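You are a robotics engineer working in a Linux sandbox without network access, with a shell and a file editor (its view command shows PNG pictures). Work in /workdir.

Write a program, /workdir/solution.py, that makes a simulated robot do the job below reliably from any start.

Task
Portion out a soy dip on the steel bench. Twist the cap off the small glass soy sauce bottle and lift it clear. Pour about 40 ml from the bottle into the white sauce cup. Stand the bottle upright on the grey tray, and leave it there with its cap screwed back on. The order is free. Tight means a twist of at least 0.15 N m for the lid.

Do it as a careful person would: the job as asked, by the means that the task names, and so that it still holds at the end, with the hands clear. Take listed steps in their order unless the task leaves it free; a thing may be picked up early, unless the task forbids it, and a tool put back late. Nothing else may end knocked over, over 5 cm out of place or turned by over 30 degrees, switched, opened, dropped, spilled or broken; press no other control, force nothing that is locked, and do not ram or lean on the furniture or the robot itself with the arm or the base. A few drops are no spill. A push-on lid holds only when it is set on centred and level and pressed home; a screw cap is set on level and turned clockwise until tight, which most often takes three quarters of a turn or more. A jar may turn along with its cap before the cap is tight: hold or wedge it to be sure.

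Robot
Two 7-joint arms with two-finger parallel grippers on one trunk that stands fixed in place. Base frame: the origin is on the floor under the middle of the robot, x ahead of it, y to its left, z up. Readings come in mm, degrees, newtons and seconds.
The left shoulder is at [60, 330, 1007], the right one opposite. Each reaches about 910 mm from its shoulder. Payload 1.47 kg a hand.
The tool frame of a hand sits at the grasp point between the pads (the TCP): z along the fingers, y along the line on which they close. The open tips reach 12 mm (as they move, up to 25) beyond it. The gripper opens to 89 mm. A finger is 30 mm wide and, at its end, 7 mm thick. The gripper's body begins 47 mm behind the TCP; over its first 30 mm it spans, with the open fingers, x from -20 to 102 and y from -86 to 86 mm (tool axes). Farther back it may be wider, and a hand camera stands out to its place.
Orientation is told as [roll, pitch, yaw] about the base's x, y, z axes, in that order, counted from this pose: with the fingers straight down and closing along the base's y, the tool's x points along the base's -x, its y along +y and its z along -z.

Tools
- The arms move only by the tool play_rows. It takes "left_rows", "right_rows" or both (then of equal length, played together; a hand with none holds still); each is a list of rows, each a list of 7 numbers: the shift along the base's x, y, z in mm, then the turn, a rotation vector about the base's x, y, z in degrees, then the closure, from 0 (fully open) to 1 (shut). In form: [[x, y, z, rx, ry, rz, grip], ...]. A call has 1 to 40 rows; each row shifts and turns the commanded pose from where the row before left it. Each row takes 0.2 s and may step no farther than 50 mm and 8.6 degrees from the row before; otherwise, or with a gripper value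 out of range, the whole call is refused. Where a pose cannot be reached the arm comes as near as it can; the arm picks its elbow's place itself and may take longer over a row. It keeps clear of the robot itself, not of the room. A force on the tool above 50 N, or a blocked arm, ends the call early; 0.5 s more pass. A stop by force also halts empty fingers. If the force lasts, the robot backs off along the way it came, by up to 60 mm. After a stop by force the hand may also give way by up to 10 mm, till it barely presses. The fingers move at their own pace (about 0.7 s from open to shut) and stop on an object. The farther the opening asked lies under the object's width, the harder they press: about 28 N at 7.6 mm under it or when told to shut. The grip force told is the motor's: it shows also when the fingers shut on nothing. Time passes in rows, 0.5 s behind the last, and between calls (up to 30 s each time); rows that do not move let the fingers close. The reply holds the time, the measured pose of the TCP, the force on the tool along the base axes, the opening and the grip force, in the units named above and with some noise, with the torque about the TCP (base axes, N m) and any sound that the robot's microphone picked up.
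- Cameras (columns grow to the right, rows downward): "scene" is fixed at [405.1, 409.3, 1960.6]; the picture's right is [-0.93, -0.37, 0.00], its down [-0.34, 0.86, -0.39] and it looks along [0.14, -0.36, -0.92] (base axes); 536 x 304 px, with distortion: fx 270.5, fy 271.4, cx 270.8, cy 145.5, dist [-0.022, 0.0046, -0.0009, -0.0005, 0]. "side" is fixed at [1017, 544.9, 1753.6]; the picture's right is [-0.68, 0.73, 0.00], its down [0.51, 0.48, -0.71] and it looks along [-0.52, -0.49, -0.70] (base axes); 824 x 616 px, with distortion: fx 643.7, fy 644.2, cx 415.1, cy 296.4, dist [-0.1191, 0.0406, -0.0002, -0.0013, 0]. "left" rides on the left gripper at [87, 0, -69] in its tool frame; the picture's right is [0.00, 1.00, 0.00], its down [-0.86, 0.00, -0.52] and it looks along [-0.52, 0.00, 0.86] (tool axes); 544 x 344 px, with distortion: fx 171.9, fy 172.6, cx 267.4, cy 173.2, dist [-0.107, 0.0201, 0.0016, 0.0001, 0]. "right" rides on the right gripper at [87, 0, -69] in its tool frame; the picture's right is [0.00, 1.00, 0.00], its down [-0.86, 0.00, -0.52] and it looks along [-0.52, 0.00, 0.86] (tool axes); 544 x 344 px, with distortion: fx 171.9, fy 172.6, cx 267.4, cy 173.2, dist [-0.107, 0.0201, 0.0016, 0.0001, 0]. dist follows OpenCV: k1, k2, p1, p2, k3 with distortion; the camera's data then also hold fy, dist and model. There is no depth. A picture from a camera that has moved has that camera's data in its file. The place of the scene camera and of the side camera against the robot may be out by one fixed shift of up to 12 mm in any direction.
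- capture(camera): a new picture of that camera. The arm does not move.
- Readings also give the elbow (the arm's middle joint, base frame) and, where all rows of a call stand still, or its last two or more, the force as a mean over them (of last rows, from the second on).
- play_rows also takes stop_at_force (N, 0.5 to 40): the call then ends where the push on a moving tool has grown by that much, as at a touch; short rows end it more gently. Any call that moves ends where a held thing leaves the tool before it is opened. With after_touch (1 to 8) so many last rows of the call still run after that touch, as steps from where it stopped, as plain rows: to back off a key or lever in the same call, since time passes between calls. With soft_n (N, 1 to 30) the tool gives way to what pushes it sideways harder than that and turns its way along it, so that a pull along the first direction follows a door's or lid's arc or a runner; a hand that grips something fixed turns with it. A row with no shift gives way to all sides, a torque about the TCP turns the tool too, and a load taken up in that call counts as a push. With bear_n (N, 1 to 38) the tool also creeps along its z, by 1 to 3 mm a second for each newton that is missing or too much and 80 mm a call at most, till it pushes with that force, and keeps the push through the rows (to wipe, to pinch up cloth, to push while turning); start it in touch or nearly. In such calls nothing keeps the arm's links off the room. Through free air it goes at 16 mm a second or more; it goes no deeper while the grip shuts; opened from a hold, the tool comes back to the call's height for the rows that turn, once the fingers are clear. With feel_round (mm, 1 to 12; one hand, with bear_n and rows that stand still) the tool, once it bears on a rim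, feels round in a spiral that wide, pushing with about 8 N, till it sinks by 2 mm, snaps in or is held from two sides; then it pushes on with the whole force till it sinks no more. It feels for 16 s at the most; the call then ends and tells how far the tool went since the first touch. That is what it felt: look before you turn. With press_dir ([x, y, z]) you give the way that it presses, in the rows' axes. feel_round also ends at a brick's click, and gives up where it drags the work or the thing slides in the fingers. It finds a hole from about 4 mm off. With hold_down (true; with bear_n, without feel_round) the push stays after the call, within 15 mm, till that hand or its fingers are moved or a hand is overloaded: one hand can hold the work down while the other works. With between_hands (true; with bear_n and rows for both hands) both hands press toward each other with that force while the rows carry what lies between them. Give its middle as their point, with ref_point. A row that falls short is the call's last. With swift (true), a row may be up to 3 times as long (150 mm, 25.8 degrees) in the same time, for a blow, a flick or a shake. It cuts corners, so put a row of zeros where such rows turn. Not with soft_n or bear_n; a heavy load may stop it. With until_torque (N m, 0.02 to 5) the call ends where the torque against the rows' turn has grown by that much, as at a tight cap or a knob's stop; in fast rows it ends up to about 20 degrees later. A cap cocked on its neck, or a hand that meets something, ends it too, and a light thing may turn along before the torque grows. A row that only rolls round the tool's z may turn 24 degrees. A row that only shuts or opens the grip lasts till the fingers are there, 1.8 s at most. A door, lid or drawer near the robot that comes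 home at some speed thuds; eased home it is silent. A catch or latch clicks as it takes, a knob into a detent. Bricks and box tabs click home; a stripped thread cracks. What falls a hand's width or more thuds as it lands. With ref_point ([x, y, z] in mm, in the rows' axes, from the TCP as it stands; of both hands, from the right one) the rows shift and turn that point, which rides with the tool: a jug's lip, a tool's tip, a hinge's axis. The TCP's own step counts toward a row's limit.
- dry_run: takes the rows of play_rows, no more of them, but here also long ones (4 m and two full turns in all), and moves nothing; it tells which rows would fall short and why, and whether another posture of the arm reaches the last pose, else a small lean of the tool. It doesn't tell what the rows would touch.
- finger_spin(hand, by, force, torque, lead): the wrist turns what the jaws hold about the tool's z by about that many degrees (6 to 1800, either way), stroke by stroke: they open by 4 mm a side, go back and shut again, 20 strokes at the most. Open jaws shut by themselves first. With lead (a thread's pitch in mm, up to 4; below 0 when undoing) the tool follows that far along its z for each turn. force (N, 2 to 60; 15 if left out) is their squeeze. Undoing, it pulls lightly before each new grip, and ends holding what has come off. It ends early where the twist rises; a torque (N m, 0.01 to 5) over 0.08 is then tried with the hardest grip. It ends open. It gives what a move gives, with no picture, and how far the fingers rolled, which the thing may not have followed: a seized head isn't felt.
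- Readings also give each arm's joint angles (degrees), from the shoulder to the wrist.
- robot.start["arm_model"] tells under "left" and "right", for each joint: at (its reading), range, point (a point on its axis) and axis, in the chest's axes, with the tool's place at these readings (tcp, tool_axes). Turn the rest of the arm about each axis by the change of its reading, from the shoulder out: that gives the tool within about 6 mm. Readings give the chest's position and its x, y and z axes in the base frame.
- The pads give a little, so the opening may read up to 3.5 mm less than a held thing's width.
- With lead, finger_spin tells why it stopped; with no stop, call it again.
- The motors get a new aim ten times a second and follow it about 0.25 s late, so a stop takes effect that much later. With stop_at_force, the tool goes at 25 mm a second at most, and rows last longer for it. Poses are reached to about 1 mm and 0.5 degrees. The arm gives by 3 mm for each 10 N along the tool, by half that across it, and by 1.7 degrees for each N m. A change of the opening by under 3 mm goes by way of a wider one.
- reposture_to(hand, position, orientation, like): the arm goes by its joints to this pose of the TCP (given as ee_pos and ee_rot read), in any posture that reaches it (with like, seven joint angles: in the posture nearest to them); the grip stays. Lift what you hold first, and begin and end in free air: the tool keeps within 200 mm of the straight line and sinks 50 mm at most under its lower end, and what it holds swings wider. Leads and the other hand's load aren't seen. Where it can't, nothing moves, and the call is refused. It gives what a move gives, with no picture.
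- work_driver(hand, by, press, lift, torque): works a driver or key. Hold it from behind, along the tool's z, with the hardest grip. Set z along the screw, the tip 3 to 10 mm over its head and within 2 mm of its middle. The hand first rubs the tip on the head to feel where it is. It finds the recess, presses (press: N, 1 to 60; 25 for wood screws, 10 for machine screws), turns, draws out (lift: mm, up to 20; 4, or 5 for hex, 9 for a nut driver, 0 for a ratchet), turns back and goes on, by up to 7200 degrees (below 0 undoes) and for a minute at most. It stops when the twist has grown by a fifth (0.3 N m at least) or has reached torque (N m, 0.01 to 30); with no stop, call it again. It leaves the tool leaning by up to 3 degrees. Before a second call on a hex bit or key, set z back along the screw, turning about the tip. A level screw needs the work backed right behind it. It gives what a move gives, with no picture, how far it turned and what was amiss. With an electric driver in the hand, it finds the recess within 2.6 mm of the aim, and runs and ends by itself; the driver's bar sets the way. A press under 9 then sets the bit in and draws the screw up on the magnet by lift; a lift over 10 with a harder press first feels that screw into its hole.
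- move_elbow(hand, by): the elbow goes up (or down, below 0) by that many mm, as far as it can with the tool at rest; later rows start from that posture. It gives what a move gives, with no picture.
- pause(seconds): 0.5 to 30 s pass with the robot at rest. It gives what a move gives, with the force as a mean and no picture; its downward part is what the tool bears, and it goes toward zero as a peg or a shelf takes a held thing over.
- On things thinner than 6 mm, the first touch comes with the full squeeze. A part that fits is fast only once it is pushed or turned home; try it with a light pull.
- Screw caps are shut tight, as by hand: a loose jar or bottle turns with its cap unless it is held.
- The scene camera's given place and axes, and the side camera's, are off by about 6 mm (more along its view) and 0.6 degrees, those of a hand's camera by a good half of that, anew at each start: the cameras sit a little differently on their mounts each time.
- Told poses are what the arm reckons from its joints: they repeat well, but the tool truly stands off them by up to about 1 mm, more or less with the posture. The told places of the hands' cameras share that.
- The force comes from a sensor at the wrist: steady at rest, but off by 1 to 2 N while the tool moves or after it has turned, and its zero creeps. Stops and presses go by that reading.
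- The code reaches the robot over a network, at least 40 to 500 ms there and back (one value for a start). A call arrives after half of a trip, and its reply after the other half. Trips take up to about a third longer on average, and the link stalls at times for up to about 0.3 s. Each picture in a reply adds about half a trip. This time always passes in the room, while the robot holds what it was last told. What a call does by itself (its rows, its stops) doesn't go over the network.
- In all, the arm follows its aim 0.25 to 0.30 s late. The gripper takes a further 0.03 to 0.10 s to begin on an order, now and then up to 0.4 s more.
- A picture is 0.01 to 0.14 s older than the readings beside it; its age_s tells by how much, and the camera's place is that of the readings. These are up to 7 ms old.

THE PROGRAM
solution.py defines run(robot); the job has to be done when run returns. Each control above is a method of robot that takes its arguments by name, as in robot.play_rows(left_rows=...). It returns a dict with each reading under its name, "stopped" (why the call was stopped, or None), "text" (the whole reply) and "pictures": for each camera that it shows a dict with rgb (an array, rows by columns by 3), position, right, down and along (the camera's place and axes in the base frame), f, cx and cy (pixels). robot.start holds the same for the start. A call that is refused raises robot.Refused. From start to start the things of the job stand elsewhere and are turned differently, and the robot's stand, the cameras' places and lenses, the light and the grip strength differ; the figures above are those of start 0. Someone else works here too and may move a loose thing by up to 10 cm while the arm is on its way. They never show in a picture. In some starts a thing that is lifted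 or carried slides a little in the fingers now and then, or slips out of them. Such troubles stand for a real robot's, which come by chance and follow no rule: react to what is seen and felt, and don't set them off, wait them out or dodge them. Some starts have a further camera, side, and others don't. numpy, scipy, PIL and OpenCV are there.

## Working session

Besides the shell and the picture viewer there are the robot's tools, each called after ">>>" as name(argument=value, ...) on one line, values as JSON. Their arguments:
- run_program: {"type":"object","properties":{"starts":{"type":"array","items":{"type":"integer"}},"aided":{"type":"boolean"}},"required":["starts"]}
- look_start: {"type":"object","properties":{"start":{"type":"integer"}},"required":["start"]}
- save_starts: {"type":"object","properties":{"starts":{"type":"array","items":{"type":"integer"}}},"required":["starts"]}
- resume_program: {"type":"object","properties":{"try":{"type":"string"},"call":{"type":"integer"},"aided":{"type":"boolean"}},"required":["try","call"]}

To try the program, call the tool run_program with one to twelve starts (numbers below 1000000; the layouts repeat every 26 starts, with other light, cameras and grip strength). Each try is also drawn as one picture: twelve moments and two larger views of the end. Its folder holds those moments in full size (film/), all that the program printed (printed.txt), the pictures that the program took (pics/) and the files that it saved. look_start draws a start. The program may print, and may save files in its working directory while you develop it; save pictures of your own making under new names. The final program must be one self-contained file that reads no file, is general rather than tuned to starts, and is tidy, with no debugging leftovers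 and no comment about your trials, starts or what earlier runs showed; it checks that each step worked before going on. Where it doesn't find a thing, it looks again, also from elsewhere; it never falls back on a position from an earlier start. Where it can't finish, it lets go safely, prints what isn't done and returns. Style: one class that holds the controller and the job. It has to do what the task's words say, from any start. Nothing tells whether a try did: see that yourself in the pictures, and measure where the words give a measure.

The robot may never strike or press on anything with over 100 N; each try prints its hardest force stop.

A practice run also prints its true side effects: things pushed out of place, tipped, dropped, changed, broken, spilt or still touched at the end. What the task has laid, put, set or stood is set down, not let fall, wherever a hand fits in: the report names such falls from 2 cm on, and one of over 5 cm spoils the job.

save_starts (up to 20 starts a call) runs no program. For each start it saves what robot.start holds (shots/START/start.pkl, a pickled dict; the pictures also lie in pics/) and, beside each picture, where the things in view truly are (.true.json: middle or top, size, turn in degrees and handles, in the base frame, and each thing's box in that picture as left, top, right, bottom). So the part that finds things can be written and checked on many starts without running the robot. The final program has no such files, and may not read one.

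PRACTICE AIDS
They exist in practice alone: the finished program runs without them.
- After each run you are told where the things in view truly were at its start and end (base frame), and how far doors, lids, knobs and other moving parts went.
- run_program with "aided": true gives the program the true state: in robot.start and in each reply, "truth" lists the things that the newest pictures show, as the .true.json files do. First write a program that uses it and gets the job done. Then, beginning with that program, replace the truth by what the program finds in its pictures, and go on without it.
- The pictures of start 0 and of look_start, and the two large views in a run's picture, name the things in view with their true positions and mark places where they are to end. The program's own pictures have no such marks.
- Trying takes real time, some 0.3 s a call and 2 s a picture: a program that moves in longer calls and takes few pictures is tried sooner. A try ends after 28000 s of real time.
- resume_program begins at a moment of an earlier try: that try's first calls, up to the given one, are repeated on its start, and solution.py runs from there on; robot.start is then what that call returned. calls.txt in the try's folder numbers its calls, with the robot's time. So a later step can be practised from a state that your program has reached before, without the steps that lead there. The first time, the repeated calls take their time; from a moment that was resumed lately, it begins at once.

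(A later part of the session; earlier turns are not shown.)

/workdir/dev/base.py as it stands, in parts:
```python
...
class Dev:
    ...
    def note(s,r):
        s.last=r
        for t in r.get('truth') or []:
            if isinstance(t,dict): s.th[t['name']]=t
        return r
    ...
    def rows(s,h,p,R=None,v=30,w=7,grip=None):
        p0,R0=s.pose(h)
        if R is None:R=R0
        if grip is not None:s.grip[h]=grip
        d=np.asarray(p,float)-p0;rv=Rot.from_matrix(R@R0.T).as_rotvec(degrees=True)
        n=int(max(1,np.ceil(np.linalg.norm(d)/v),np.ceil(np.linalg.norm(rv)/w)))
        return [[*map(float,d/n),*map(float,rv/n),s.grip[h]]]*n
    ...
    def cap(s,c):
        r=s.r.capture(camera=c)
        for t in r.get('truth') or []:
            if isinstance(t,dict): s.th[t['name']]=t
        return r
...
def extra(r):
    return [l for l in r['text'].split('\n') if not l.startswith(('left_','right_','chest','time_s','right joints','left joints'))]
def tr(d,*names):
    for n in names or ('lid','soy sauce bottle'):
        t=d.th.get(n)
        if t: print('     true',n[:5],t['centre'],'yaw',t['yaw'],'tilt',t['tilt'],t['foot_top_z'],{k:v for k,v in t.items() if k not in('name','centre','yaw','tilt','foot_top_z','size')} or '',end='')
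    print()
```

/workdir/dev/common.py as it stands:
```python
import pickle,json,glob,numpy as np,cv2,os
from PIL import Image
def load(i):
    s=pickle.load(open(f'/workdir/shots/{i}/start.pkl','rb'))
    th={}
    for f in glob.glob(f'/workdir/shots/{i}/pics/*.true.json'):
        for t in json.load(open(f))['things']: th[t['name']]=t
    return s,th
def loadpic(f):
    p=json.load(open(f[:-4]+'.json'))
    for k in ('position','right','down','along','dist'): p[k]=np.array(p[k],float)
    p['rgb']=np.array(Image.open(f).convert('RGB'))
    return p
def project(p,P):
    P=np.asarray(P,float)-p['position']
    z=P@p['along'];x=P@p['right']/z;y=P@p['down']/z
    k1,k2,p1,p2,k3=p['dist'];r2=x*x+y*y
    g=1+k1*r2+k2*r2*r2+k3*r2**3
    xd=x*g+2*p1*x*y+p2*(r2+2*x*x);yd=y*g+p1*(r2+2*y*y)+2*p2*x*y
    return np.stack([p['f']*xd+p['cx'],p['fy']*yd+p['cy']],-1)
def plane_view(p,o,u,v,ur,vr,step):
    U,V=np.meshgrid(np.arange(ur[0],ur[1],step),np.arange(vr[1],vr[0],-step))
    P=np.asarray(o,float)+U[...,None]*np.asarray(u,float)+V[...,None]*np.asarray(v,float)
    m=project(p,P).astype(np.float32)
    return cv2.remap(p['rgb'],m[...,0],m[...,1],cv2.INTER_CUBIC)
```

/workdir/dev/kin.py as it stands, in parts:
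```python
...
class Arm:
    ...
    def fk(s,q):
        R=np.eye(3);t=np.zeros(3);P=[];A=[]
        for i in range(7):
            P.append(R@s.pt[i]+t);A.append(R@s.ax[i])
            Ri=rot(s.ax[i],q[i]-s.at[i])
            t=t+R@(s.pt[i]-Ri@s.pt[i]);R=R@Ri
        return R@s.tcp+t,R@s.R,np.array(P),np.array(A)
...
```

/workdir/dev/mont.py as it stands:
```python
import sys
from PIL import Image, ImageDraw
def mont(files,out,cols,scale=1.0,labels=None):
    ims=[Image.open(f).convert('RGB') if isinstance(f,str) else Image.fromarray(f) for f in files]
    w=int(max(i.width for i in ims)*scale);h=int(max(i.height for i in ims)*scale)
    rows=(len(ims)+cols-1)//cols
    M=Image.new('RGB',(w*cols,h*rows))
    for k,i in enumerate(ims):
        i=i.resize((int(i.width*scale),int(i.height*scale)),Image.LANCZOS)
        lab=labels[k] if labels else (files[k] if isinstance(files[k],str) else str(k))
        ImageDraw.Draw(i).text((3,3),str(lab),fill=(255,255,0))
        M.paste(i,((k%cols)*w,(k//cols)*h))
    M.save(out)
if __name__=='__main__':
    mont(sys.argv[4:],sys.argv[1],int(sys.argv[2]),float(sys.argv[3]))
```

```bash
cd /workdir && python3 - <<'E'
import sys;sys.path.insert(0,'dev')
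from common import *
for i in range(26):
    s,th=load(i)
    b,c,t=[th[n] for n in('soy sauce bottle','sauce cup','service tray')]
    print(i,b['centre'][:2],b['size'],c['centre'][:2],c['size'],t['centre'][:2],t['yaw'],s['left_ee_pos'],s['right_ee_pos'],'side' in s['pictures'],[ (n,v['centre'][:2]) for n,v in th.items() if v['centre'][0]<860 and n not in('soy sauce bottle','sauce cup','service tray','lid')])
E
```

```text
0 [577.0, 53.0] [46.0, 46.0, 183.0] [633.0, -220.0] [82.0, 80.0, 48.0] [676.0, 302.0] -90.0 [349.3, 176.5, 1234.2] [301.0, -108.8, 1275.4] True []
1 [558.0, -10.0] [46.0, 46.0, 183.0] [637.0, -120.0] [82.0, 80.0, 48.0] [575.0, 475.0] -92.0 [349.1, 177.7, 1234.2] [309.9, -82.5, 1295.1] True []
2 [795.0, -56.0] [46.0, 46.0, 183.0] [667.0, -235.0] [82.0, 80.0, 48.0] [673.0, 431.0] 90.0 [347.2, 181.2, 1257.1] [362.3, -148.5, 1233.6] True []
3 [736.0, 25.0] [46.0, 46.0, 183.0] [767.0, -148.0] [82.0, 80.0, 48.0] [676.0, 302.0] -90.0 [294.6, 125.9, 1297.8] [370.1, -125.6, 1233.1] True []
4 [652.0, 14.0] [46.0, 46.0, 183.0] [700.0, -140.0] [82.0, 80.0, 48.0] [676.0, 252.0] -90.0 [338.2, 197.1, 1262.0] [365.1, -141.5, 1234.1] True []
5 [807.0, 118.0] [46.0, 46.0, 183.0] [686.0, -153.0] [82.0, 80.0, 48.0] [676.0, 352.0] -90.0 [320.2, 223.9, 1273.4] [313.0, -68.9, 1234.0] True []
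6 [612.0, -172.0] [46.0, 46.0, 183.0] [698.0, -288.0] [82.0, 80.0, 48.0] [676.0, 302.0] -90.0 [378.5, 101.2, 1234.2] [341.2, -192.5, 1261.5] True []
7 [786.0, -91.0] [46.0, 46.0, 183.0] [575.0, -252.0] [82.0, 80.0, 48.0] [676.0, 252.0] -90.0 [360.2, 154.1, 1234.2] [285.0, -147.1, 1290.4] True []
8 [727.0, -14.0] [46.0, 46.0, 183.0] [647.0, -168.0] [82.0, 80.0, 48.0] [638.0, 305.0] -88.0 [356.9, 161.2, 1258.6] [285.1, -145.6, 1282.8] True []
9 [797.0, -4.0] [46.0, 46.0, 183.0] [672.0, -296.0] [82.0, 80.0, 48.0] [653.0, 246.0] 94.0 [307.5, 89.8, 1294.2] [290.5, -136.0, 1317.3] True []
10 [571.0, 27.0] [46.0, 46.0, 183.0] [647.0, -313.0] [82.0, 80.0, 48.0] [676.0, 302.0] -90.0 [285.7, 145.2, 1278.8] [293.7, -128.1, 1292.9] True []
11 [770.0, -114.0] [46.0, 46.0, 183.0] [641.0, -192.0] [82.0, 80.0, 48.0] [676.0, 252.0] -90.0 [293.9, 128.1, 1306.5] [330.3, -210.7, 1259.4] True []
12 [677.0, -83.0] [46.0, 46.0, 183.0] [658.0, -344.0] [82.0, 80.0, 48.0] [662.0, 293.0] 90.0 [304.2, 98.4, 1255.5] [270.2, -172.1, 1299.0] True []
13 [565.0, 25.0] [46.0, 46.0, 183.0] [576.0, -244.0] [82.0, 80.0, 48.0] [676.0, 302.0] -90.0 [345.4, 185.6, 1234.0] [301.1, -111.5, 1295.2] True []
14 [775.0, -42.0] [46.0, 46.0, 183.0] [609.0, -117.0] [82.0, 80.0, 48.0] [676.0, 302.0] -90.0 [295.6, 122.9, 1265.7] [294.1, -127.2, 1275.9] True []
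15 [579.0, -127.0] [46.0, 46.0, 183.0] [679.0, -205.0] [82.0, 80.0, 48.0] [641.0, 307.0] 92.0 [375.9, 110.4, 1233.9] [354.6, -166.5, 1264.1] True []
16 [747.0, -45.0] [46.0, 46.0, 183.0] [605.0, -439.0] [82.0, 80.0, 48.0] [676.0, 252.0] -90.0 [372.2, 123.0, 1233.8] [287.9, -141.6, 1289.7] True []
17 [577.0, -74.0] [46.0, 46.0, 183.0] [719.0, -124.0] [82.0, 80.0, 48.0] [646.0, 330.0] 81.0 [302.4, 105.3, 1267.1] [304.5, -98.8, 1286.8] True []
18 [744.0, -222.0] [46.0, 46.0, 183.0] [570.0, -40.0] [82.0, 80.0, 48.0] [671.0, 281.0] -90.0 [312.1, 71.9, 1233.9] [325.3, -218.3, 1287.1] True []
19 [604.0, -15.0] [46.0, 46.0, 183.0] [637.0, -207.0] [82.0, 80.0, 48.0] [676.0, 302.0] -90.0 [292.0, 131.0, 1290.7] [354.5, -165.9, 1234.2] True []
20 [546.0, -194.0] [46.0, 46.0, 183.0] [775.0, -95.0] [82.0, 80.0, 48.0] [658.0, 297.0] -87.0 [314.1, 63.8, 1234.2] [318.1, -229.2, 1277.5] True []
21 [572.0, -25.0] [46.0, 46.0, 183.0] [649.0, -454.0] [82.0, 80.0, 48.0] [644.0, 271.0] 90.0 [301.0, 109.2, 1299.2] [328.3, -212.5, 1274.1] True []
22 [571.0, 33.0] [46.0, 46.0, 183.0] [694.0, -289.0] [82.0, 80.0, 48.0] [676.0, 352.0] -90.0 [298.1, 117.7, 1299.8] [376.1, -110.7, 1233.7] True []
23 [803.0, -203.0] [46.0, 46.0, 183.0] [589.0, -124.0] [82.0, 80.0, 48.0] [676.0, 302.0] -90.0 [311.4, 75.2, 1233.8] [344.8, -184.9, 1234.0] True []
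24 [722.0, 56.0] [46.0, 46.0, 183.0] [570.0, 34.0] [82.0, 80.0, 48.0] [676.0, 302.0] -90.0 [270.2, 171.9, 1313.8] [390.1, -558.0, 1233.7] True []
25 [653.0, -130.0] [46.0, 46.0, 183.0] [749.0, -124.0] [82.0, 80.0, 48.0] [650.0, 403.0] 86.0 [354.2, 167.0, 1233.2] [363.3, -146.1, 1234.0] True []
```

```bash
cd /workdir && cat > dev/e5.py <<'E'
def L(d,tag,rows,**k):
    try: r=d.note(d.r.play_rows(left_rows=[[float(x) for x in q] for q in rows],**k))
    except d.r.Refused as e:
        print(tag,'REFUSED',e);return None
    t=d.th['lid'];b=d.th['soy sauce bottle']
    print(tag,r['time_s'],r['left_ee_pos'],r['left_ee_rot'][2],'j7',r['left_joint angles'][6],'L',r['left_ft_force'],r['left_wrist_torque'][2],r['left_width'],'R',r['right_ft_force'],r['right_wrist_torque'][2],'lid',t['centre'],t['yaw'],t['tilt'],'b',b['centre'][2],b['yaw'],r['stopped'],[e[:90] for e in extra(r) if not e.startswith('stopped')])
    return r
def run(robot):
    d=Dev(robot);tr(d)
    L(d,'open',[[0,0,0,0,0,0,.55]])
    L(d,'back',[[0,0,0,0,0,-22,.55]]*6)
    L(d,'shut',[[0,0,0,0,0,0,1]])
    L(d,'u0',[[0,0,.05,0,0,5,1]]*2)
    if L(d,'u',[[0,0,.2,0,0,20,1]]*8) is None: L(d,'u',[[0,0,.08,0,0,8,1]]*20)
    L(d,'u',[[0,0,.2,0,0,8,1]]*5)
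    for i in range(4): L(d,'u',[[0,0,.1,0,0,7.5,1]]*4)
    r=L(d,'pull',[[0,0,2,0,0,0,1]]*12,stop_at_force=4)
    if r['stopped']: return
    d.cap('left')
    L(d,'down',[[0,0,-2,0,0,0,1]]*16,stop_at_force=3)
    for i in range(8):
        r=L(d,'on',[[0,0,-.08,0,0,-8,1]]*5,until_torque=0.25)
        if r['stopped']:break
    else:
        L(d,'open',[[0,0,0,0,0,0,.55]])
        L(d,'back',[[0,0,0,0,0,22,.55]]*12);d.cap('right')
        L(d,'shut',[[0,0,0,0,0,0,1]])
        for i in range(6):
            r=L(d,'on',[[0,0,-.04,0,0,-4,1]]*10,until_torque=0.25)
            if r['stopped']:break
    L(d,'still',[[0,0,0,0,0,0,1]]*3)
    L(d,'open',[[0,0,0,0,0,0,.55]])
    L(d,'up',[[0,0,15,0,0,0,.55]]*3);d.cap('right');d.cap('left')
E
cat dev/kin.py dev/base.py dev/e5.py > solution.py
```

```text
(no output)
```

>>> resume_program(try="004_start0", call=37, aided=true)

```text
start 0: the program ran to its end; ended at 93 s after 25 calls; force stops 0; side effects: soy is still touched; picture: runs/007_start0/film.png
truly, at the start (base frame, mm): soy sauce bottle middle [577.0, 53.0, 1031.0], turned 80.0 degrees; sauce cup middle [633.0, -220.0, 964.0], turned -4.0 degrees; service tray middle [676.0, 302.0, 950.0], turned -90.0 degrees; lid middle [577.0, 53.0, 1117.0], turned 80.0 degrees
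truly, at the end (base frame, mm): soy sauce bottle middle [605.0, 289.0, 1036.0], turned 88.0 degrees; sauce cup middle [633.0, -220.0, 964.0], turned -4.0 degrees; service tray middle [676.0, 302.0, 950.0], turned -90.0 degrees; lid middle [605.0, 289.0, 1122.0], turned 152.0 degrees; dish lid middle [875.0, 270.0, 987.0], turned -92.0 degrees; firm tofu block middle [875.0, 270.0, 957.0], turned -92.0 degrees; long dish middle [875.0, 270.0, 958.0], turned -92.0 degrees; long dish middle [995.0, 280.0, 958.0], turned -88.0 degrees
0 0 b 1036.0 88.0 None []
u 69.6 [605.3, 289.6, 1133.6] -42.0 j7 128.1 L [-2.5, 0.2, 1.8] 0.01 27.3 R [0.2, 0.0, -0.6] -0.01 lid [605.0, 290.0, 1125.0] 28.0 1 b 1036.0 88.0 None []
u 71.0 [605.3, 289.2, 1134.2] -12.2 j7 155.7 L [-0.8, 0.2, 0.8] 0.01 27.3 R [-0.1, 0.2, -1.1] -0.03 lid [605.0, 289.0, 1126.0] 58.0 0 b 1036.0 88.0 None []
pull 74.0 [605.0, 289.2, 1158.5] -12.3 j7 156.2 L [0.2, 0.0, -0.1] -0.01 27.3 R [-0.2, 0.0, -0.7] -0.01 lid [605.0, 289.0, 1150.0] 58.0 0 b 1036.0 88.0 None []
down 77.8 [605.1, 289.3, 1132.9] -12.3 j7 155.8 L [-0.1, 0.3, 0.3] 0.0 27.3 R [-0.1, -0.1, -0.7] -0.01 lid [605.0, 290.0, 1125.0] 58.0 0 b 1036.0 88.0 stopped in row 15 (left hand): the force on the tool changed by as much as was asked; the commanded pose now lies on the row's line, as far along as the tool got []
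on 79.4 [605.1, 289.3, 1132.5] -52.4 j7 118.6 L [-2.6, 0.0, 1.5] 0.02 27.3 R [0.4, 0.1, -0.9] -0.01 lid [605.0, 290.0, 1124.0] 18.0 0 b 1036.0 88.0 None []
on 81.1 [605.4, 289.2, 1132.1] -92.1 j7 81.3 L [-2.5, 0.0, 1.8] 0.03 27.3 R [-0.1, -0.1, -0.6] -0.04 lid [605.0, 290.0, 1124.0] -22.0 0 b 1036.0 88.0 None []
on 82.7 [605.1, 289.2, 1131.7] -132.2 j7 42.5 L [-1.7, 0.4, 0.8] 0.02 27.3 R [0.5, -0.3, -0.8] -0.07 lid [605.0, 289.0, 1123.0] -62.0 0 b 1036.0 88.0 None []
on 84.3 [605.0, 289.0, 1131.1] -172.1 j7 4.5 L [-2.1, -0.8, 0.2] 0.02 27.3 R [1.6, 0.6, -0.9] -0.03 lid [605.0, 289.0, 1123.0] -102.0 0 b 1036.0 88.0 None []
on 86.0 [604.6, 289.1, 1130.7] 147.6 j7 -34.2 L [-0.6, -0.1, -0.9] 0.01 27.3 R [0.9, -0.1, -0.6] -0.02 lid [605.0, 289.0, 1122.0] -142.0 0 b 1036.0 88.0 None []
on 87.6 [604.8, 289.3, 1130.4] 107.7 j7 -73.6 L [-0.2, 0.3, -0.4] 0.01 27.3 R [1.2, 0.3, -0.8] -0.02 lid [605.0, 289.0, 1122.0] 178.0 0 b 1036.0 88.0 None []
on 89.2 [604.5, 289.7, 1130.1] 82.1 j7 -98.4 L [0.7, 0.7, -0.6] -0.22 27.3 R [0.1, -0.5, -0.8] 0.22 lid [604.0, 289.0, 1122.0] 153.0 0 b 1036.0 88.0 stopped in row 4 (left hand): the torque grew by the amount asked; the commanded pose is now the measured one []
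still 90.7 [604.6, 289.7, 1130.1] 82.6 j7 -97.9 L [1.0, 0.4, -1.0] -0.26 27.3 R [-0.1, 0.0, -0.5] 0.23 lid [604.0, 289.0, 1122.0] 153.0 0 b 1036.0 88.0 None []
open 91.7 [604.6, 289.7, 1130.1] 82.6 j7 -97.9 L [1.1, 0.1, -0.9] 0.0 40.0 R [-0.2, 0.2, -0.2] -0.05 lid [605.0, 289.0, 1122.0] 152.0 0 b 1036.0 88.0 None []
up 92.9 [604.6, 289.1, 1174.0] 82.6 j7 -98.3 L [1.2, 0.1, -1.1] -0.01 40.0 R [-0.1, 0.2, -0.8] -0.04 lid [605.0, 289.0, 1122.0] 152.0 0 b 1036.0 88.0 None []
```

```bash
cd /workdir; head -12 runs/007_start0/printed.txt | cut -c1-250; ls runs/007_start0/pics; python3 dev/mont.py v/m1.png 2 1.5 runs/007_start0/pics/*[0-9]_{left,right}.png
```

```text
     true lid [605.0, 290.0, 1122.0] yaw 88.0 tilt 0 [1112.0, 1131.0]      true soy s [605.0, 289.0, 1036.0] yaw 88.0 tilt 0 [944.0, 1127.0] 
open 57.2 [605.3, 289.0, 1130.3] 149.9 j7 -32.2 L [-6.2, 0.1, 5.2] 0.01 40.5 R [-0.5, 0.0, -0.6] -0.01 lid [605.0, 290.0, 1122.0] 88.0 0 b 1036.0 88.0 None []
back 59.2 [605.1, 288.8, 1130.0] 17.7 j7 -161.3 L [-0.8, 0.1, 0.8] 0.0 40.5 R [-0.6, -0.3, -0.2] 0.01 lid [605.0, 290.0, 1122.0] 88.0 0 b 1036.0 88.0 None []
shut 60.3 [605.1, 289.1, 1130.1] 17.9 j7 -161.2 L [-1.2, 0.7, 1.2] 0.01 27.3 R [0.1, -0.5, -0.5] -0.02 lid [605.0, 289.0, 1122.0] 88.0 0 b 1036.0 88.0 None []
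u0 61.3 [604.9, 289.2, 1130.2] 27.1 j7 -152.1 L [-1.7, 0.7, 1.5] -0.24 27.3 R [0.5, -0.6, -0.7] 0.22 lid [605.0, 289.0, 1122.0] 97.0 0 b 1036.0 89.0 None []
u 63.7 [604.4, 289.0, 1131.9] -172.0 j7 3.9 L [-7.8, 0.3, 5.6] 0.03 27.3 R [1.5, 0.2, -1.0] -0.06 lid [605.0, 289.0, 1123.0] -102.0 0 b 1036.0 88.0 None []
u 65.3 [604.5, 289.0, 1132.3] -132.1 j7 42.8 L [-6.7, 0.4, 5.4] -0.02 27.3 R [0.5, -0.3, -0.6] 0.01 lid [605.0, 290.0, 1124.0] -62.0 0 b 1036.0 88.0 None []
u 66.7 [604.9, 289.3, 1132.9] -102.3 j7 71.4 L [-5.9, 0.1, 4.4] -0.01 27.3 R [0.8, 0.2, -0.6] 0.02 lid [605.0, 290.0, 1124.0] -32.0 0 b 1036.0 88.0 None []
u 68.2 [605.2, 289.3, 1133.2] -72.1 j7 99.5 L [-4.7, -0.2, 3.4] -0.01 27.3 R [0.3, -0.2, -0.3] -0.01 lid [605.0, 290.0, 1125.0] -2.0 0 b 1036.0 88.0 None []
u 69.6 [605.3, 289.6, 1133.6] -42.0 j7 128.1 L [-2.5, 0.2, 1.8] 0.01 27.3 R [0.2, 0.0, -0.6] -0.01 lid [605.0, 290.0, 1125.0] 28.0 1 b 1036.0 88.0 None []
u 71.0 [605.3, 289.2, 1134.2] -12.2 j7 155.7 L [-0.8, 0.2, 0.8] 0.01 27.3 R [-0.1, 0.2, -1.1] -0.03 lid [605.0, 289.0, 1126.0] 58.0 0 b 1036.0 88.0 None []
pull 74.0 [605.0, 289.2, 1158.5] -12.3 j7 156.2 L [0.2, 0.0, -0.1] -0.01 27.3 R [-0.2, 0.0, -0.7] -0.01 lid [605.0, 289.0, 1150.0] 58.0 0 b 1036.0 88.0 None []
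063_left.json
063_left.png
078_right.json
078_right.png
079_left.json
079_left.png
```

View /workdir/v/m1.png

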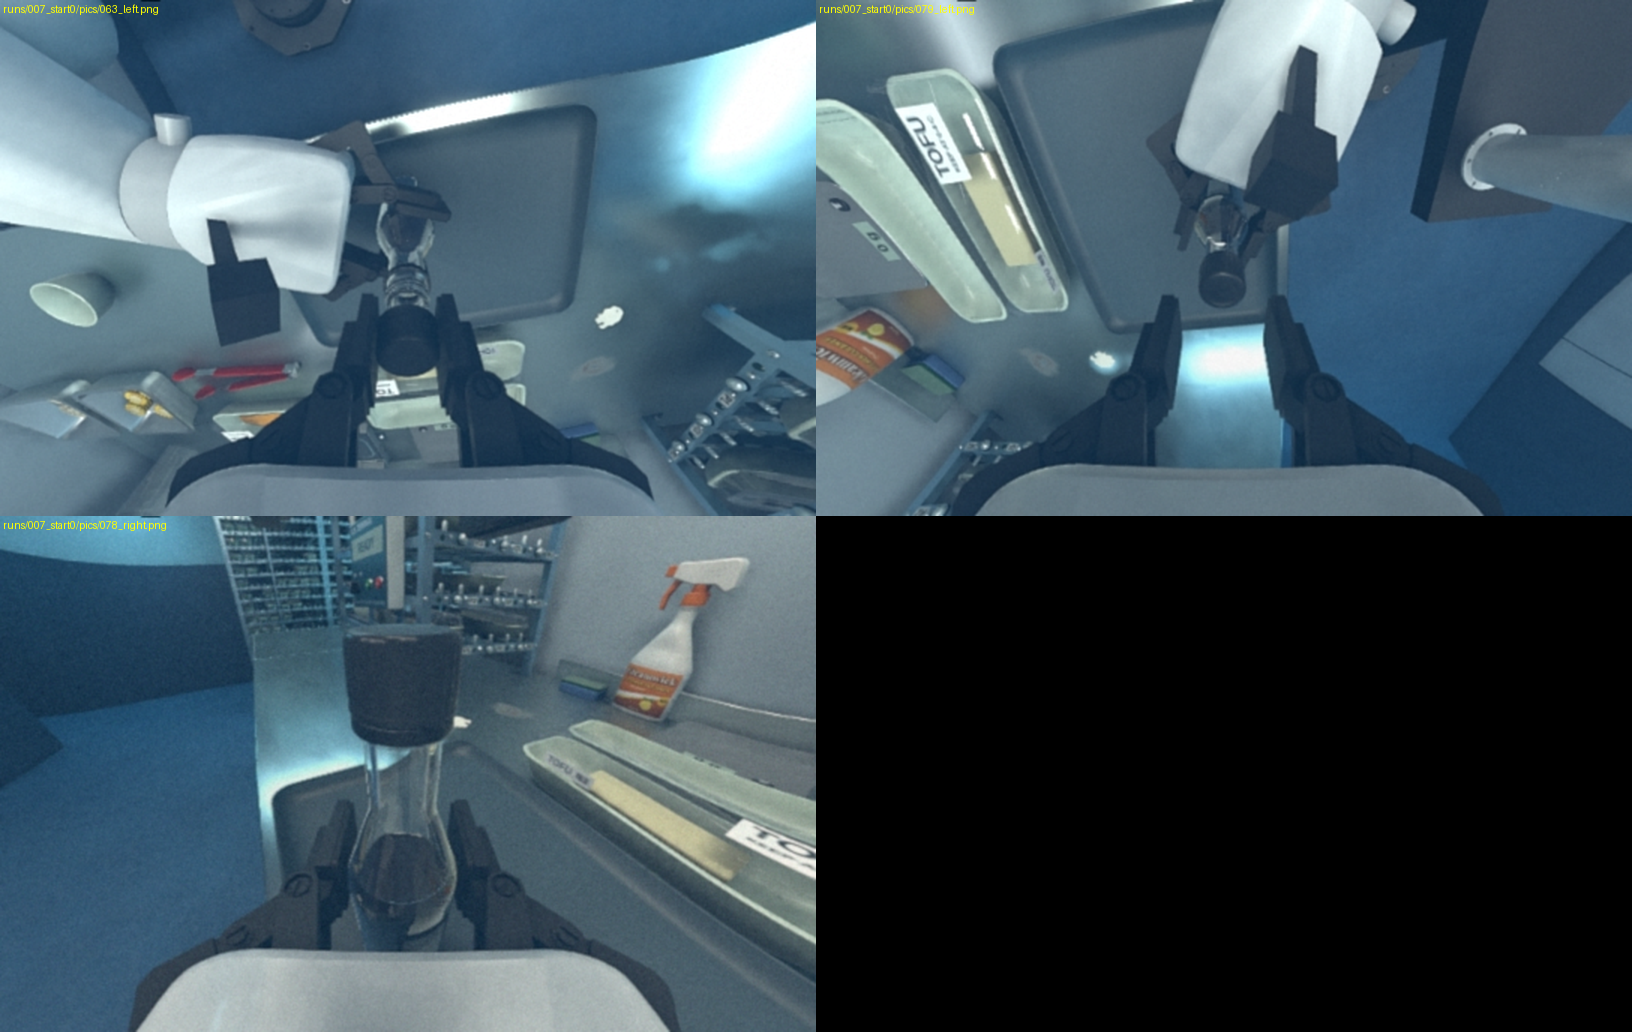

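```bash
cd /workdir && sed -n 36,56p runs/007_start0/calls.txt; sed -n '1,7p' dev/e5.py > dev/e6.py; cat >> dev/e6.py <<'E'
def run(robot):
    d=Dev(robot);tr(d)
    L(d,'near',[[0,0,-6,0,0,0,1]])
    x=0
    for off in (1.5,3,5):
        L(d,f'off{off}',[[off-x,0,0,0,0,0,1]]);x=off
        z0=d.last['left_ee_pos'][2]
        L(d,'down',[[0,0,-2,0,0,0,1]]*12,stop_at_force=4)
        if off==5: break
        L(d,'up',[[0,0,(z0-d.last['left_ee_pos'][2])/2,0,0,0,1]]*2)
    L(d,'feel',[[0,0,0,0,0,0,1]]*2,bear_n=8,feel_round=7)
    print(d.last['text'][-500:],[k for k in d.last if not k.startswith(('left','right'))])
    L(d,'soft',[[0,0,0,0,0,0,1]]*6,bear_n=4,soft_n=1)
    L(d,'on',[[0,0,-.2,0,0,-20,1]]*11,until_torque=0.2)
    L(d,'on',[[0,0,-.05,0,0,-6,1]]*15,until_torque=0.2)
    for i in range(5): L(d,'more',[[0,0,0,0,0,-4,1]])
    d.cap('right')
E
cat dev/kin.py dev/base.py dev/e6.py > solution.py
```

```text
36 54.1 s play_rows
37 56.2 s pause
38 57.2 s play_rows
39 59.2 s play_rows
40 60.3 s play_rows
41 61.3 s play_rows
42 63.7 s play_rows
43 65.3 s play_rows
44 66.7 s play_rows
45 68.2 s play_rows
46 69.6 s play_rows
47 71.0 s play_rows
48 74.0 s play_rows
49 74.1 s capture
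50 77.8 s play_rows
51 79.4 s play_rows
52 81.1 s play_rows
53 82.7 s play_rows
54 84.3 s play_rows
55 86.0 s play_rows
56 87.6 s play_rows
```

>>> resume_program(try="007_start0", call=48, aided=true)

```text
start 0: the program ran to its end; ended at 113 s after 19 calls; force stops 0; side effects: soy is still touched; soy/cap is still touched; picture: runs/008_start0/film.png
truly, at the start (base frame, mm): soy sauce bottle middle [577.0, 53.0, 1031.0], turned 80.0 degrees; sauce cup middle [633.0, -220.0, 964.0], turned -4.0 degrees; service tray middle [676.0, 302.0, 950.0], turned -90.0 degrees; lid middle [577.0, 53.0, 1117.0], turned 80.0 degrees
truly, at the end (base frame, mm): soy sauce bottle middle [605.0, 290.0, 1036.0], turned 77.0 degrees; sauce cup middle [633.0, -220.0, 964.0], turned -4.0 degrees; service tray middle [676.0, 302.0, 950.0], turned -90.0 degrees; lid middle [605.0, 291.0, 1122.0], turned 138.0 degrees; dish lid middle [875.0, 270.0, 987.0], turned -92.0 degrees; firm tofu block middle [875.0, 270.0, 957.0], turned -92.0 degrees; long dish middle [875.0, 270.0, 958.0], turned -92.0 degrees; long dish middle [995.0, 280.0, 958.0], turned -88.0 degrees
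 changed by as much as was asked; the commanded pose now lies on the row's line, as far along as the tool got []
feel 101.6 [606.6, 293.5, 1133.6] -12.1 j7 155.9 L [0.5, 0.3, 0.0] -0.01 27.3 R [-1.3, -0.3, -0.4] -0.03 lid [606.0, 294.0, 1125.0] 58.0 2 b 1036.0 87.0 stopped in row 2 (left hand): it sank and bears again, or is held from two sides; the commanded pose is now the measured one ['the left tool went since the first touch: [-3.4, 4.5, -11.0]']
ght_width: 44.9
right_finger_force: 28.0
right_joint angles: [77.3, 51.4, -48.4, 75.3, 146.0, 38.7, -116.2]
right_elbow: [152.9, -94.0, 1162.0]
left joints allow a turn about the tool's z of: [340.0, -20.0]
the left tool went since the first touch: [-3.4, 4.5, -11.0]
chest position: [-0.2, -0.0, 1006.9]
chest axes: [[1.0, 0.0, 0.0001], [0.0, 1.0, 0.0], [-0.0001, 0.0, 1.0]]
stopped in row 2 (left hand): it sank and bears again, or is held from two sides; the commanded pose is now the measured one ['stopped', 'text', 'time_s', 'the left tool went since the first touch', 'chest position', 'chest axes', 'stopped in row 2 (left hand)', 'truth', 'pictures']
soft 103.4 [606.4, 293.3, 1133.6] -12.2 j7 155.9 L [0.1, -0.4, 3.8] -0.01 27.3 R [-0.4, 0.1, -0.2] -0.03 lid [606.0, 293.0, 1125.0] 58.0 2 b 1036.0 87.0 None []
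on 106.2 [605.2, 291.0, 1130.6] 127.6 j7 -53.5 L [-7.4, -2.8, 8.7] 0.04 27.3 R [0.9, 1.8, -1.2] -0.08 lid [606.0, 291.0, 1122.0] -162.0 1 b 1036.0 86.0 None []
on 108.7 [604.8, 291.7, 1130.1] 83.8 j7 -96.3 L [1.7, 0.1, 0.2] -0.18 27.3 R [-0.6, 0.3, -0.9] 0.16 lid [605.0, 291.0, 1122.0] 155.0 0 b 1036.0 86.0 stopped in row 8 (left hand): the torque grew by the amount asked; the commanded pose is now the measured one []
more 109.5 [605.0, 291.7, 1130.1] 80.8 j7 -99.2 L [2.1, -0.1, -1.2] 0.26 27.3 R [-0.7, 0.4, -0.3] -0.27 lid [605.0, 291.0, 1122.0] 152.0 0 b 1036.0 85.0 None []
more 110.3 [605.1, 291.7, 1130.1] 76.3 j7 -103.7 L [2.2, -0.1, -1.7] 0.25 27.3 R [-0.5, 0.3, 0.0] -0.26 lid [605.0, 291.0, 1122.0] 147.0 0 b 1036.0 85.0 None []
more 111.2 [605.0, 291.6, 1130.0] 72.2 j7 -107.8 L [1.8, -0.8, -1.7] 0.2 27.3 R [0.0, 0.6, 0.0] -0.2 lid [605.0, 291.0, 1122.0] 143.0 0 b 1036.0 82.0 None []
more 112.2 [604.8, 291.2, 1130.1] 68.5 j7 -111.3 L [0.8, -1.0, -1.4] 0.31 27.3 R [0.5, 1.0, 0.0] -0.33 lid [605.0, 291.0, 1122.0] 139.0 0 b 1036.0 78.0 None []
more 113.0 [604.9, 291.4, 1130.1] 64.8 j7 -115.0 L [2.5, 0.2, -1.9] 0.49 27.3 R [-0.8, -0.4, 0.6] -0.52 lid [605.0, 291.0, 1122.0] 138.0 0 b 1036.0 77.0 None []
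```

```bash
cd /workdir; head -11 runs/008_start0/printed.txt | cut -c1-220
```

```text
     true lid [605.0, 289.0, 1150.0] yaw 58.0 tilt 0 [1141.0, 1159.0]      true soy s [605.0, 289.0, 1036.0] yaw 88.0 tilt 0 [944.0, 1127.0] 
near 74.8 [605.1, 289.8, 1152.2] -12.3 j7 156.0 L [-0.1, 0.0, -0.2] -0.01 27.3 R [-0.1, 0.1, -0.7] -0.02 lid [605.0, 290.0, 1144.0] 58.0 0 b 1036.0 88.0 None []
off1.5 75.7 [606.3, 289.2, 1152.0] -12.3 j7 156.1 L [-0.1, 0.1, 0.0] 0.0 27.3 R [-0.2, 0.1, -0.7] -0.03 lid [606.0, 289.0, 1144.0] 58.0 0 b 1036.0 88.0 None []
down 77.7 [606.1, 289.7, 1144.5] -12.3 j7 155.9 L [0.0, 0.1, 0.0] 0.01 27.3 R [-0.1, 0.1, -0.6] -0.02 lid [606.0, 290.0, 1136.0] 58.0 0 b 1036.0 88.0 stopped in row 7 (left hand): the force on the tool changed by as much
up 78.7 [606.5, 288.6, 1151.6] -12.3 j7 156.2 L [-0.1, -0.2, -0.3] -0.01 27.3 R [-0.1, 0.2, -0.5] -0.02 lid [606.0, 289.0, 1143.0] 58.0 0 b 1036.0 88.0 None []
off3 79.5 [607.6, 289.3, 1151.7] -12.3 j7 156.1 L [0.1, 0.2, -0.2] -0.01 27.3 R [0.0, 0.0, -0.5] 0.0 lid [607.0, 290.0, 1143.0] 58.0 0 b 1036.0 88.0 None []
down 81.5 [607.8, 289.6, 1144.5] -12.3 j7 156.0 L [-0.2, 0.0, 0.1] 0.0 27.3 R [0.0, 0.3, -0.6] -0.03 lid [607.0, 289.0, 1136.0] 58.0 0 b 1036.0 88.0 stopped in row 7 (left hand): the force on the tool changed by as much 
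up 82.5 [607.6, 289.4, 1151.7] -12.3 j7 156.2 L [0.1, 0.0, -0.2] 0.0 27.3 R [0.0, 0.1, -0.6] -0.01 lid [607.0, 290.0, 1143.0] 58.0 0 b 1036.0 88.0 None []
off5 83.3 [609.9, 288.9, 1151.4] -12.3 j7 156.2 L [-0.1, 0.0, -0.1] 0.0 27.3 R [-0.1, 0.4, -0.5] -0.03 lid [609.0, 289.0, 1143.0] 58.0 0 b 1036.0 88.0 None []
down 85.2 [610.0, 288.9, 1144.7] -12.3 j7 156.1 L [0.0, -0.1, 0.5] 0.0 27.3 R [-0.2, -0.1, -0.6] -0.01 lid [609.0, 289.0, 1136.0] 58.0 0 b 1036.0 88.0 stopped in row 6 (left hand): the force on the tool changed by as muc
feel 101.6 [606.6, 293.5, 1133.6] -12.1 j7 155.9 L [0.5, 0.3, 0.0] -0.01 27.3 R [-1.3, -0.3, -0.4] -0.03 lid [606.0, 294.0, 1125.0] 58.0 2 b 1036.0 87.0 stopped in row 2 (left hand): it sank and bears again, or is held f
```

```bash
cd /workdir
python3 - <<'E'
import sys;sys.path.insert(0,'dev')
from common import *
from kin import *
np.set_printoptions(precision=1,suppress=True,linewidth=200)
s,th=load(0)
print([k for k in s])
A=Arm(s['arm_model']['right'],np.array(s['chest position']));print(A.range.T)
p,R,P,X=A.fk(np.zeros(7));print(p,R,P,X,sep='\n')
for i in (0,1,7,24,30):
    s,th=load(i);print(s['chest position'],s['chest axes'],s['right_joint angles'],s['left_joint angles'],s.get("left joints allow a turn about the tool's z of"))
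E
python3 dev/mont.py v/m1.png 2 1.0 runs/004_start0/pics/049_side.png runs/006_start0/pics/087_side.png shots/21/pics/000_side.png shots/24/pics/000_side.png
```

```text
['stopped', 'text', 'time_s', 'left_ee_pos', 'left_ee_rot', 'left_ft_force', 'left_wrist_torque', 'left_width', 'left_finger_force', 'left_joint angles', 'left_elbow', 'right_ee_pos', 'right_ee_rot', 'right_ft_force', 'right_wrist_torque', 'right_width', 'right_finger_force', 'right_joint angles', 'right_elbow', 'chest position', 'chest axes', 'pictures', 'arm_model']
[[-175. -116. -175.   -3. -175.  -95. -175.]
 [ 175.  118.  175.  181.  175.  178.  175.]]
[ -41.1 -330.  1889.2]
[[-1. -0. -0.]
 [ 0. -1.  0.]
 [-0.  0.  1.]]
[[  59.9 -330.  1006.9]
 [  59.9 -330.  1006.9]
 [  59.9 -330.  1299.9]
 [ 112.4 -330.  1299.9]
 [  34.9 -330.1 1642.4]
 [  34.9 -330.1 1642.4]
 [ -41.1 -330.  1739.4]]
[[ 0.  0.  1.]
 [ 0.  1.  0.]
 [ 0.  0.  1.]
 [ 0.  1.  0.]
 [-0. -0.  1.]
 [ 0.  1. -0.]
 [-0.  0.  1.]]
[-0.1, -0.0, 1006.9] [[1.0, 0.0, 0.0], [0.0, 1.0, 0.0], [0.0, 0.0, 1.0]] [37.8, -14.8, 3.4, 79.0, 1.0, 115.7, -138.5] [59.8, -21.9, -21.3, 91.4, -8.2, 108.9, -142.7] None
[0.1, -0.2, 1007.2] [[1.0, -0.0002, 0.0], [0.0002, 1.0, 0.0], [0.0, 0.0, 1.0]] [38.0, -7.0, 5.6, 67.2, 0.8, 119.7, -136.0] [73.8, -24.7, -29.5, 91.3, -12.5, 110.0, -137.7] None
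[-0.2, 0.0, 1007.0] [[1.0, -0.0002, 0.0], [0.0002, 1.0, 0.0], [0.0, 0.0, 1.0]] [48.2, -19.2, -5.7, 79.5, -2.1, 119.5, -138.2] [59.5, -17.7, -21.0, 88.4, -6.6, 108.1, -142.6] None
[-0.1, -0.1, 1007.1] [[1.0, -0.0002, 0.0], [0.0002, 1.0, 0.0], [0.0, 0.0, 1.0]] [-36.9, -6.0, 2.1, 78.5, 0.2, 107.4, 145.1] [46.0, -19.8, -5.3, 74.6, -2.1, 125.1, -140.2] None
[0.1, -0.1, 1007.0] [[1.0, -0.0002, 0.0], [0.0002, 1.0, 0.0], [0.0, 0.0, 1.0]] [40.2, -8.5, 3.4, 69.6, 0.5, 118.8, -136.1] [70.7, -28.7, -27.0, 94.2, -13.5, 111.2, -138.3] None
```

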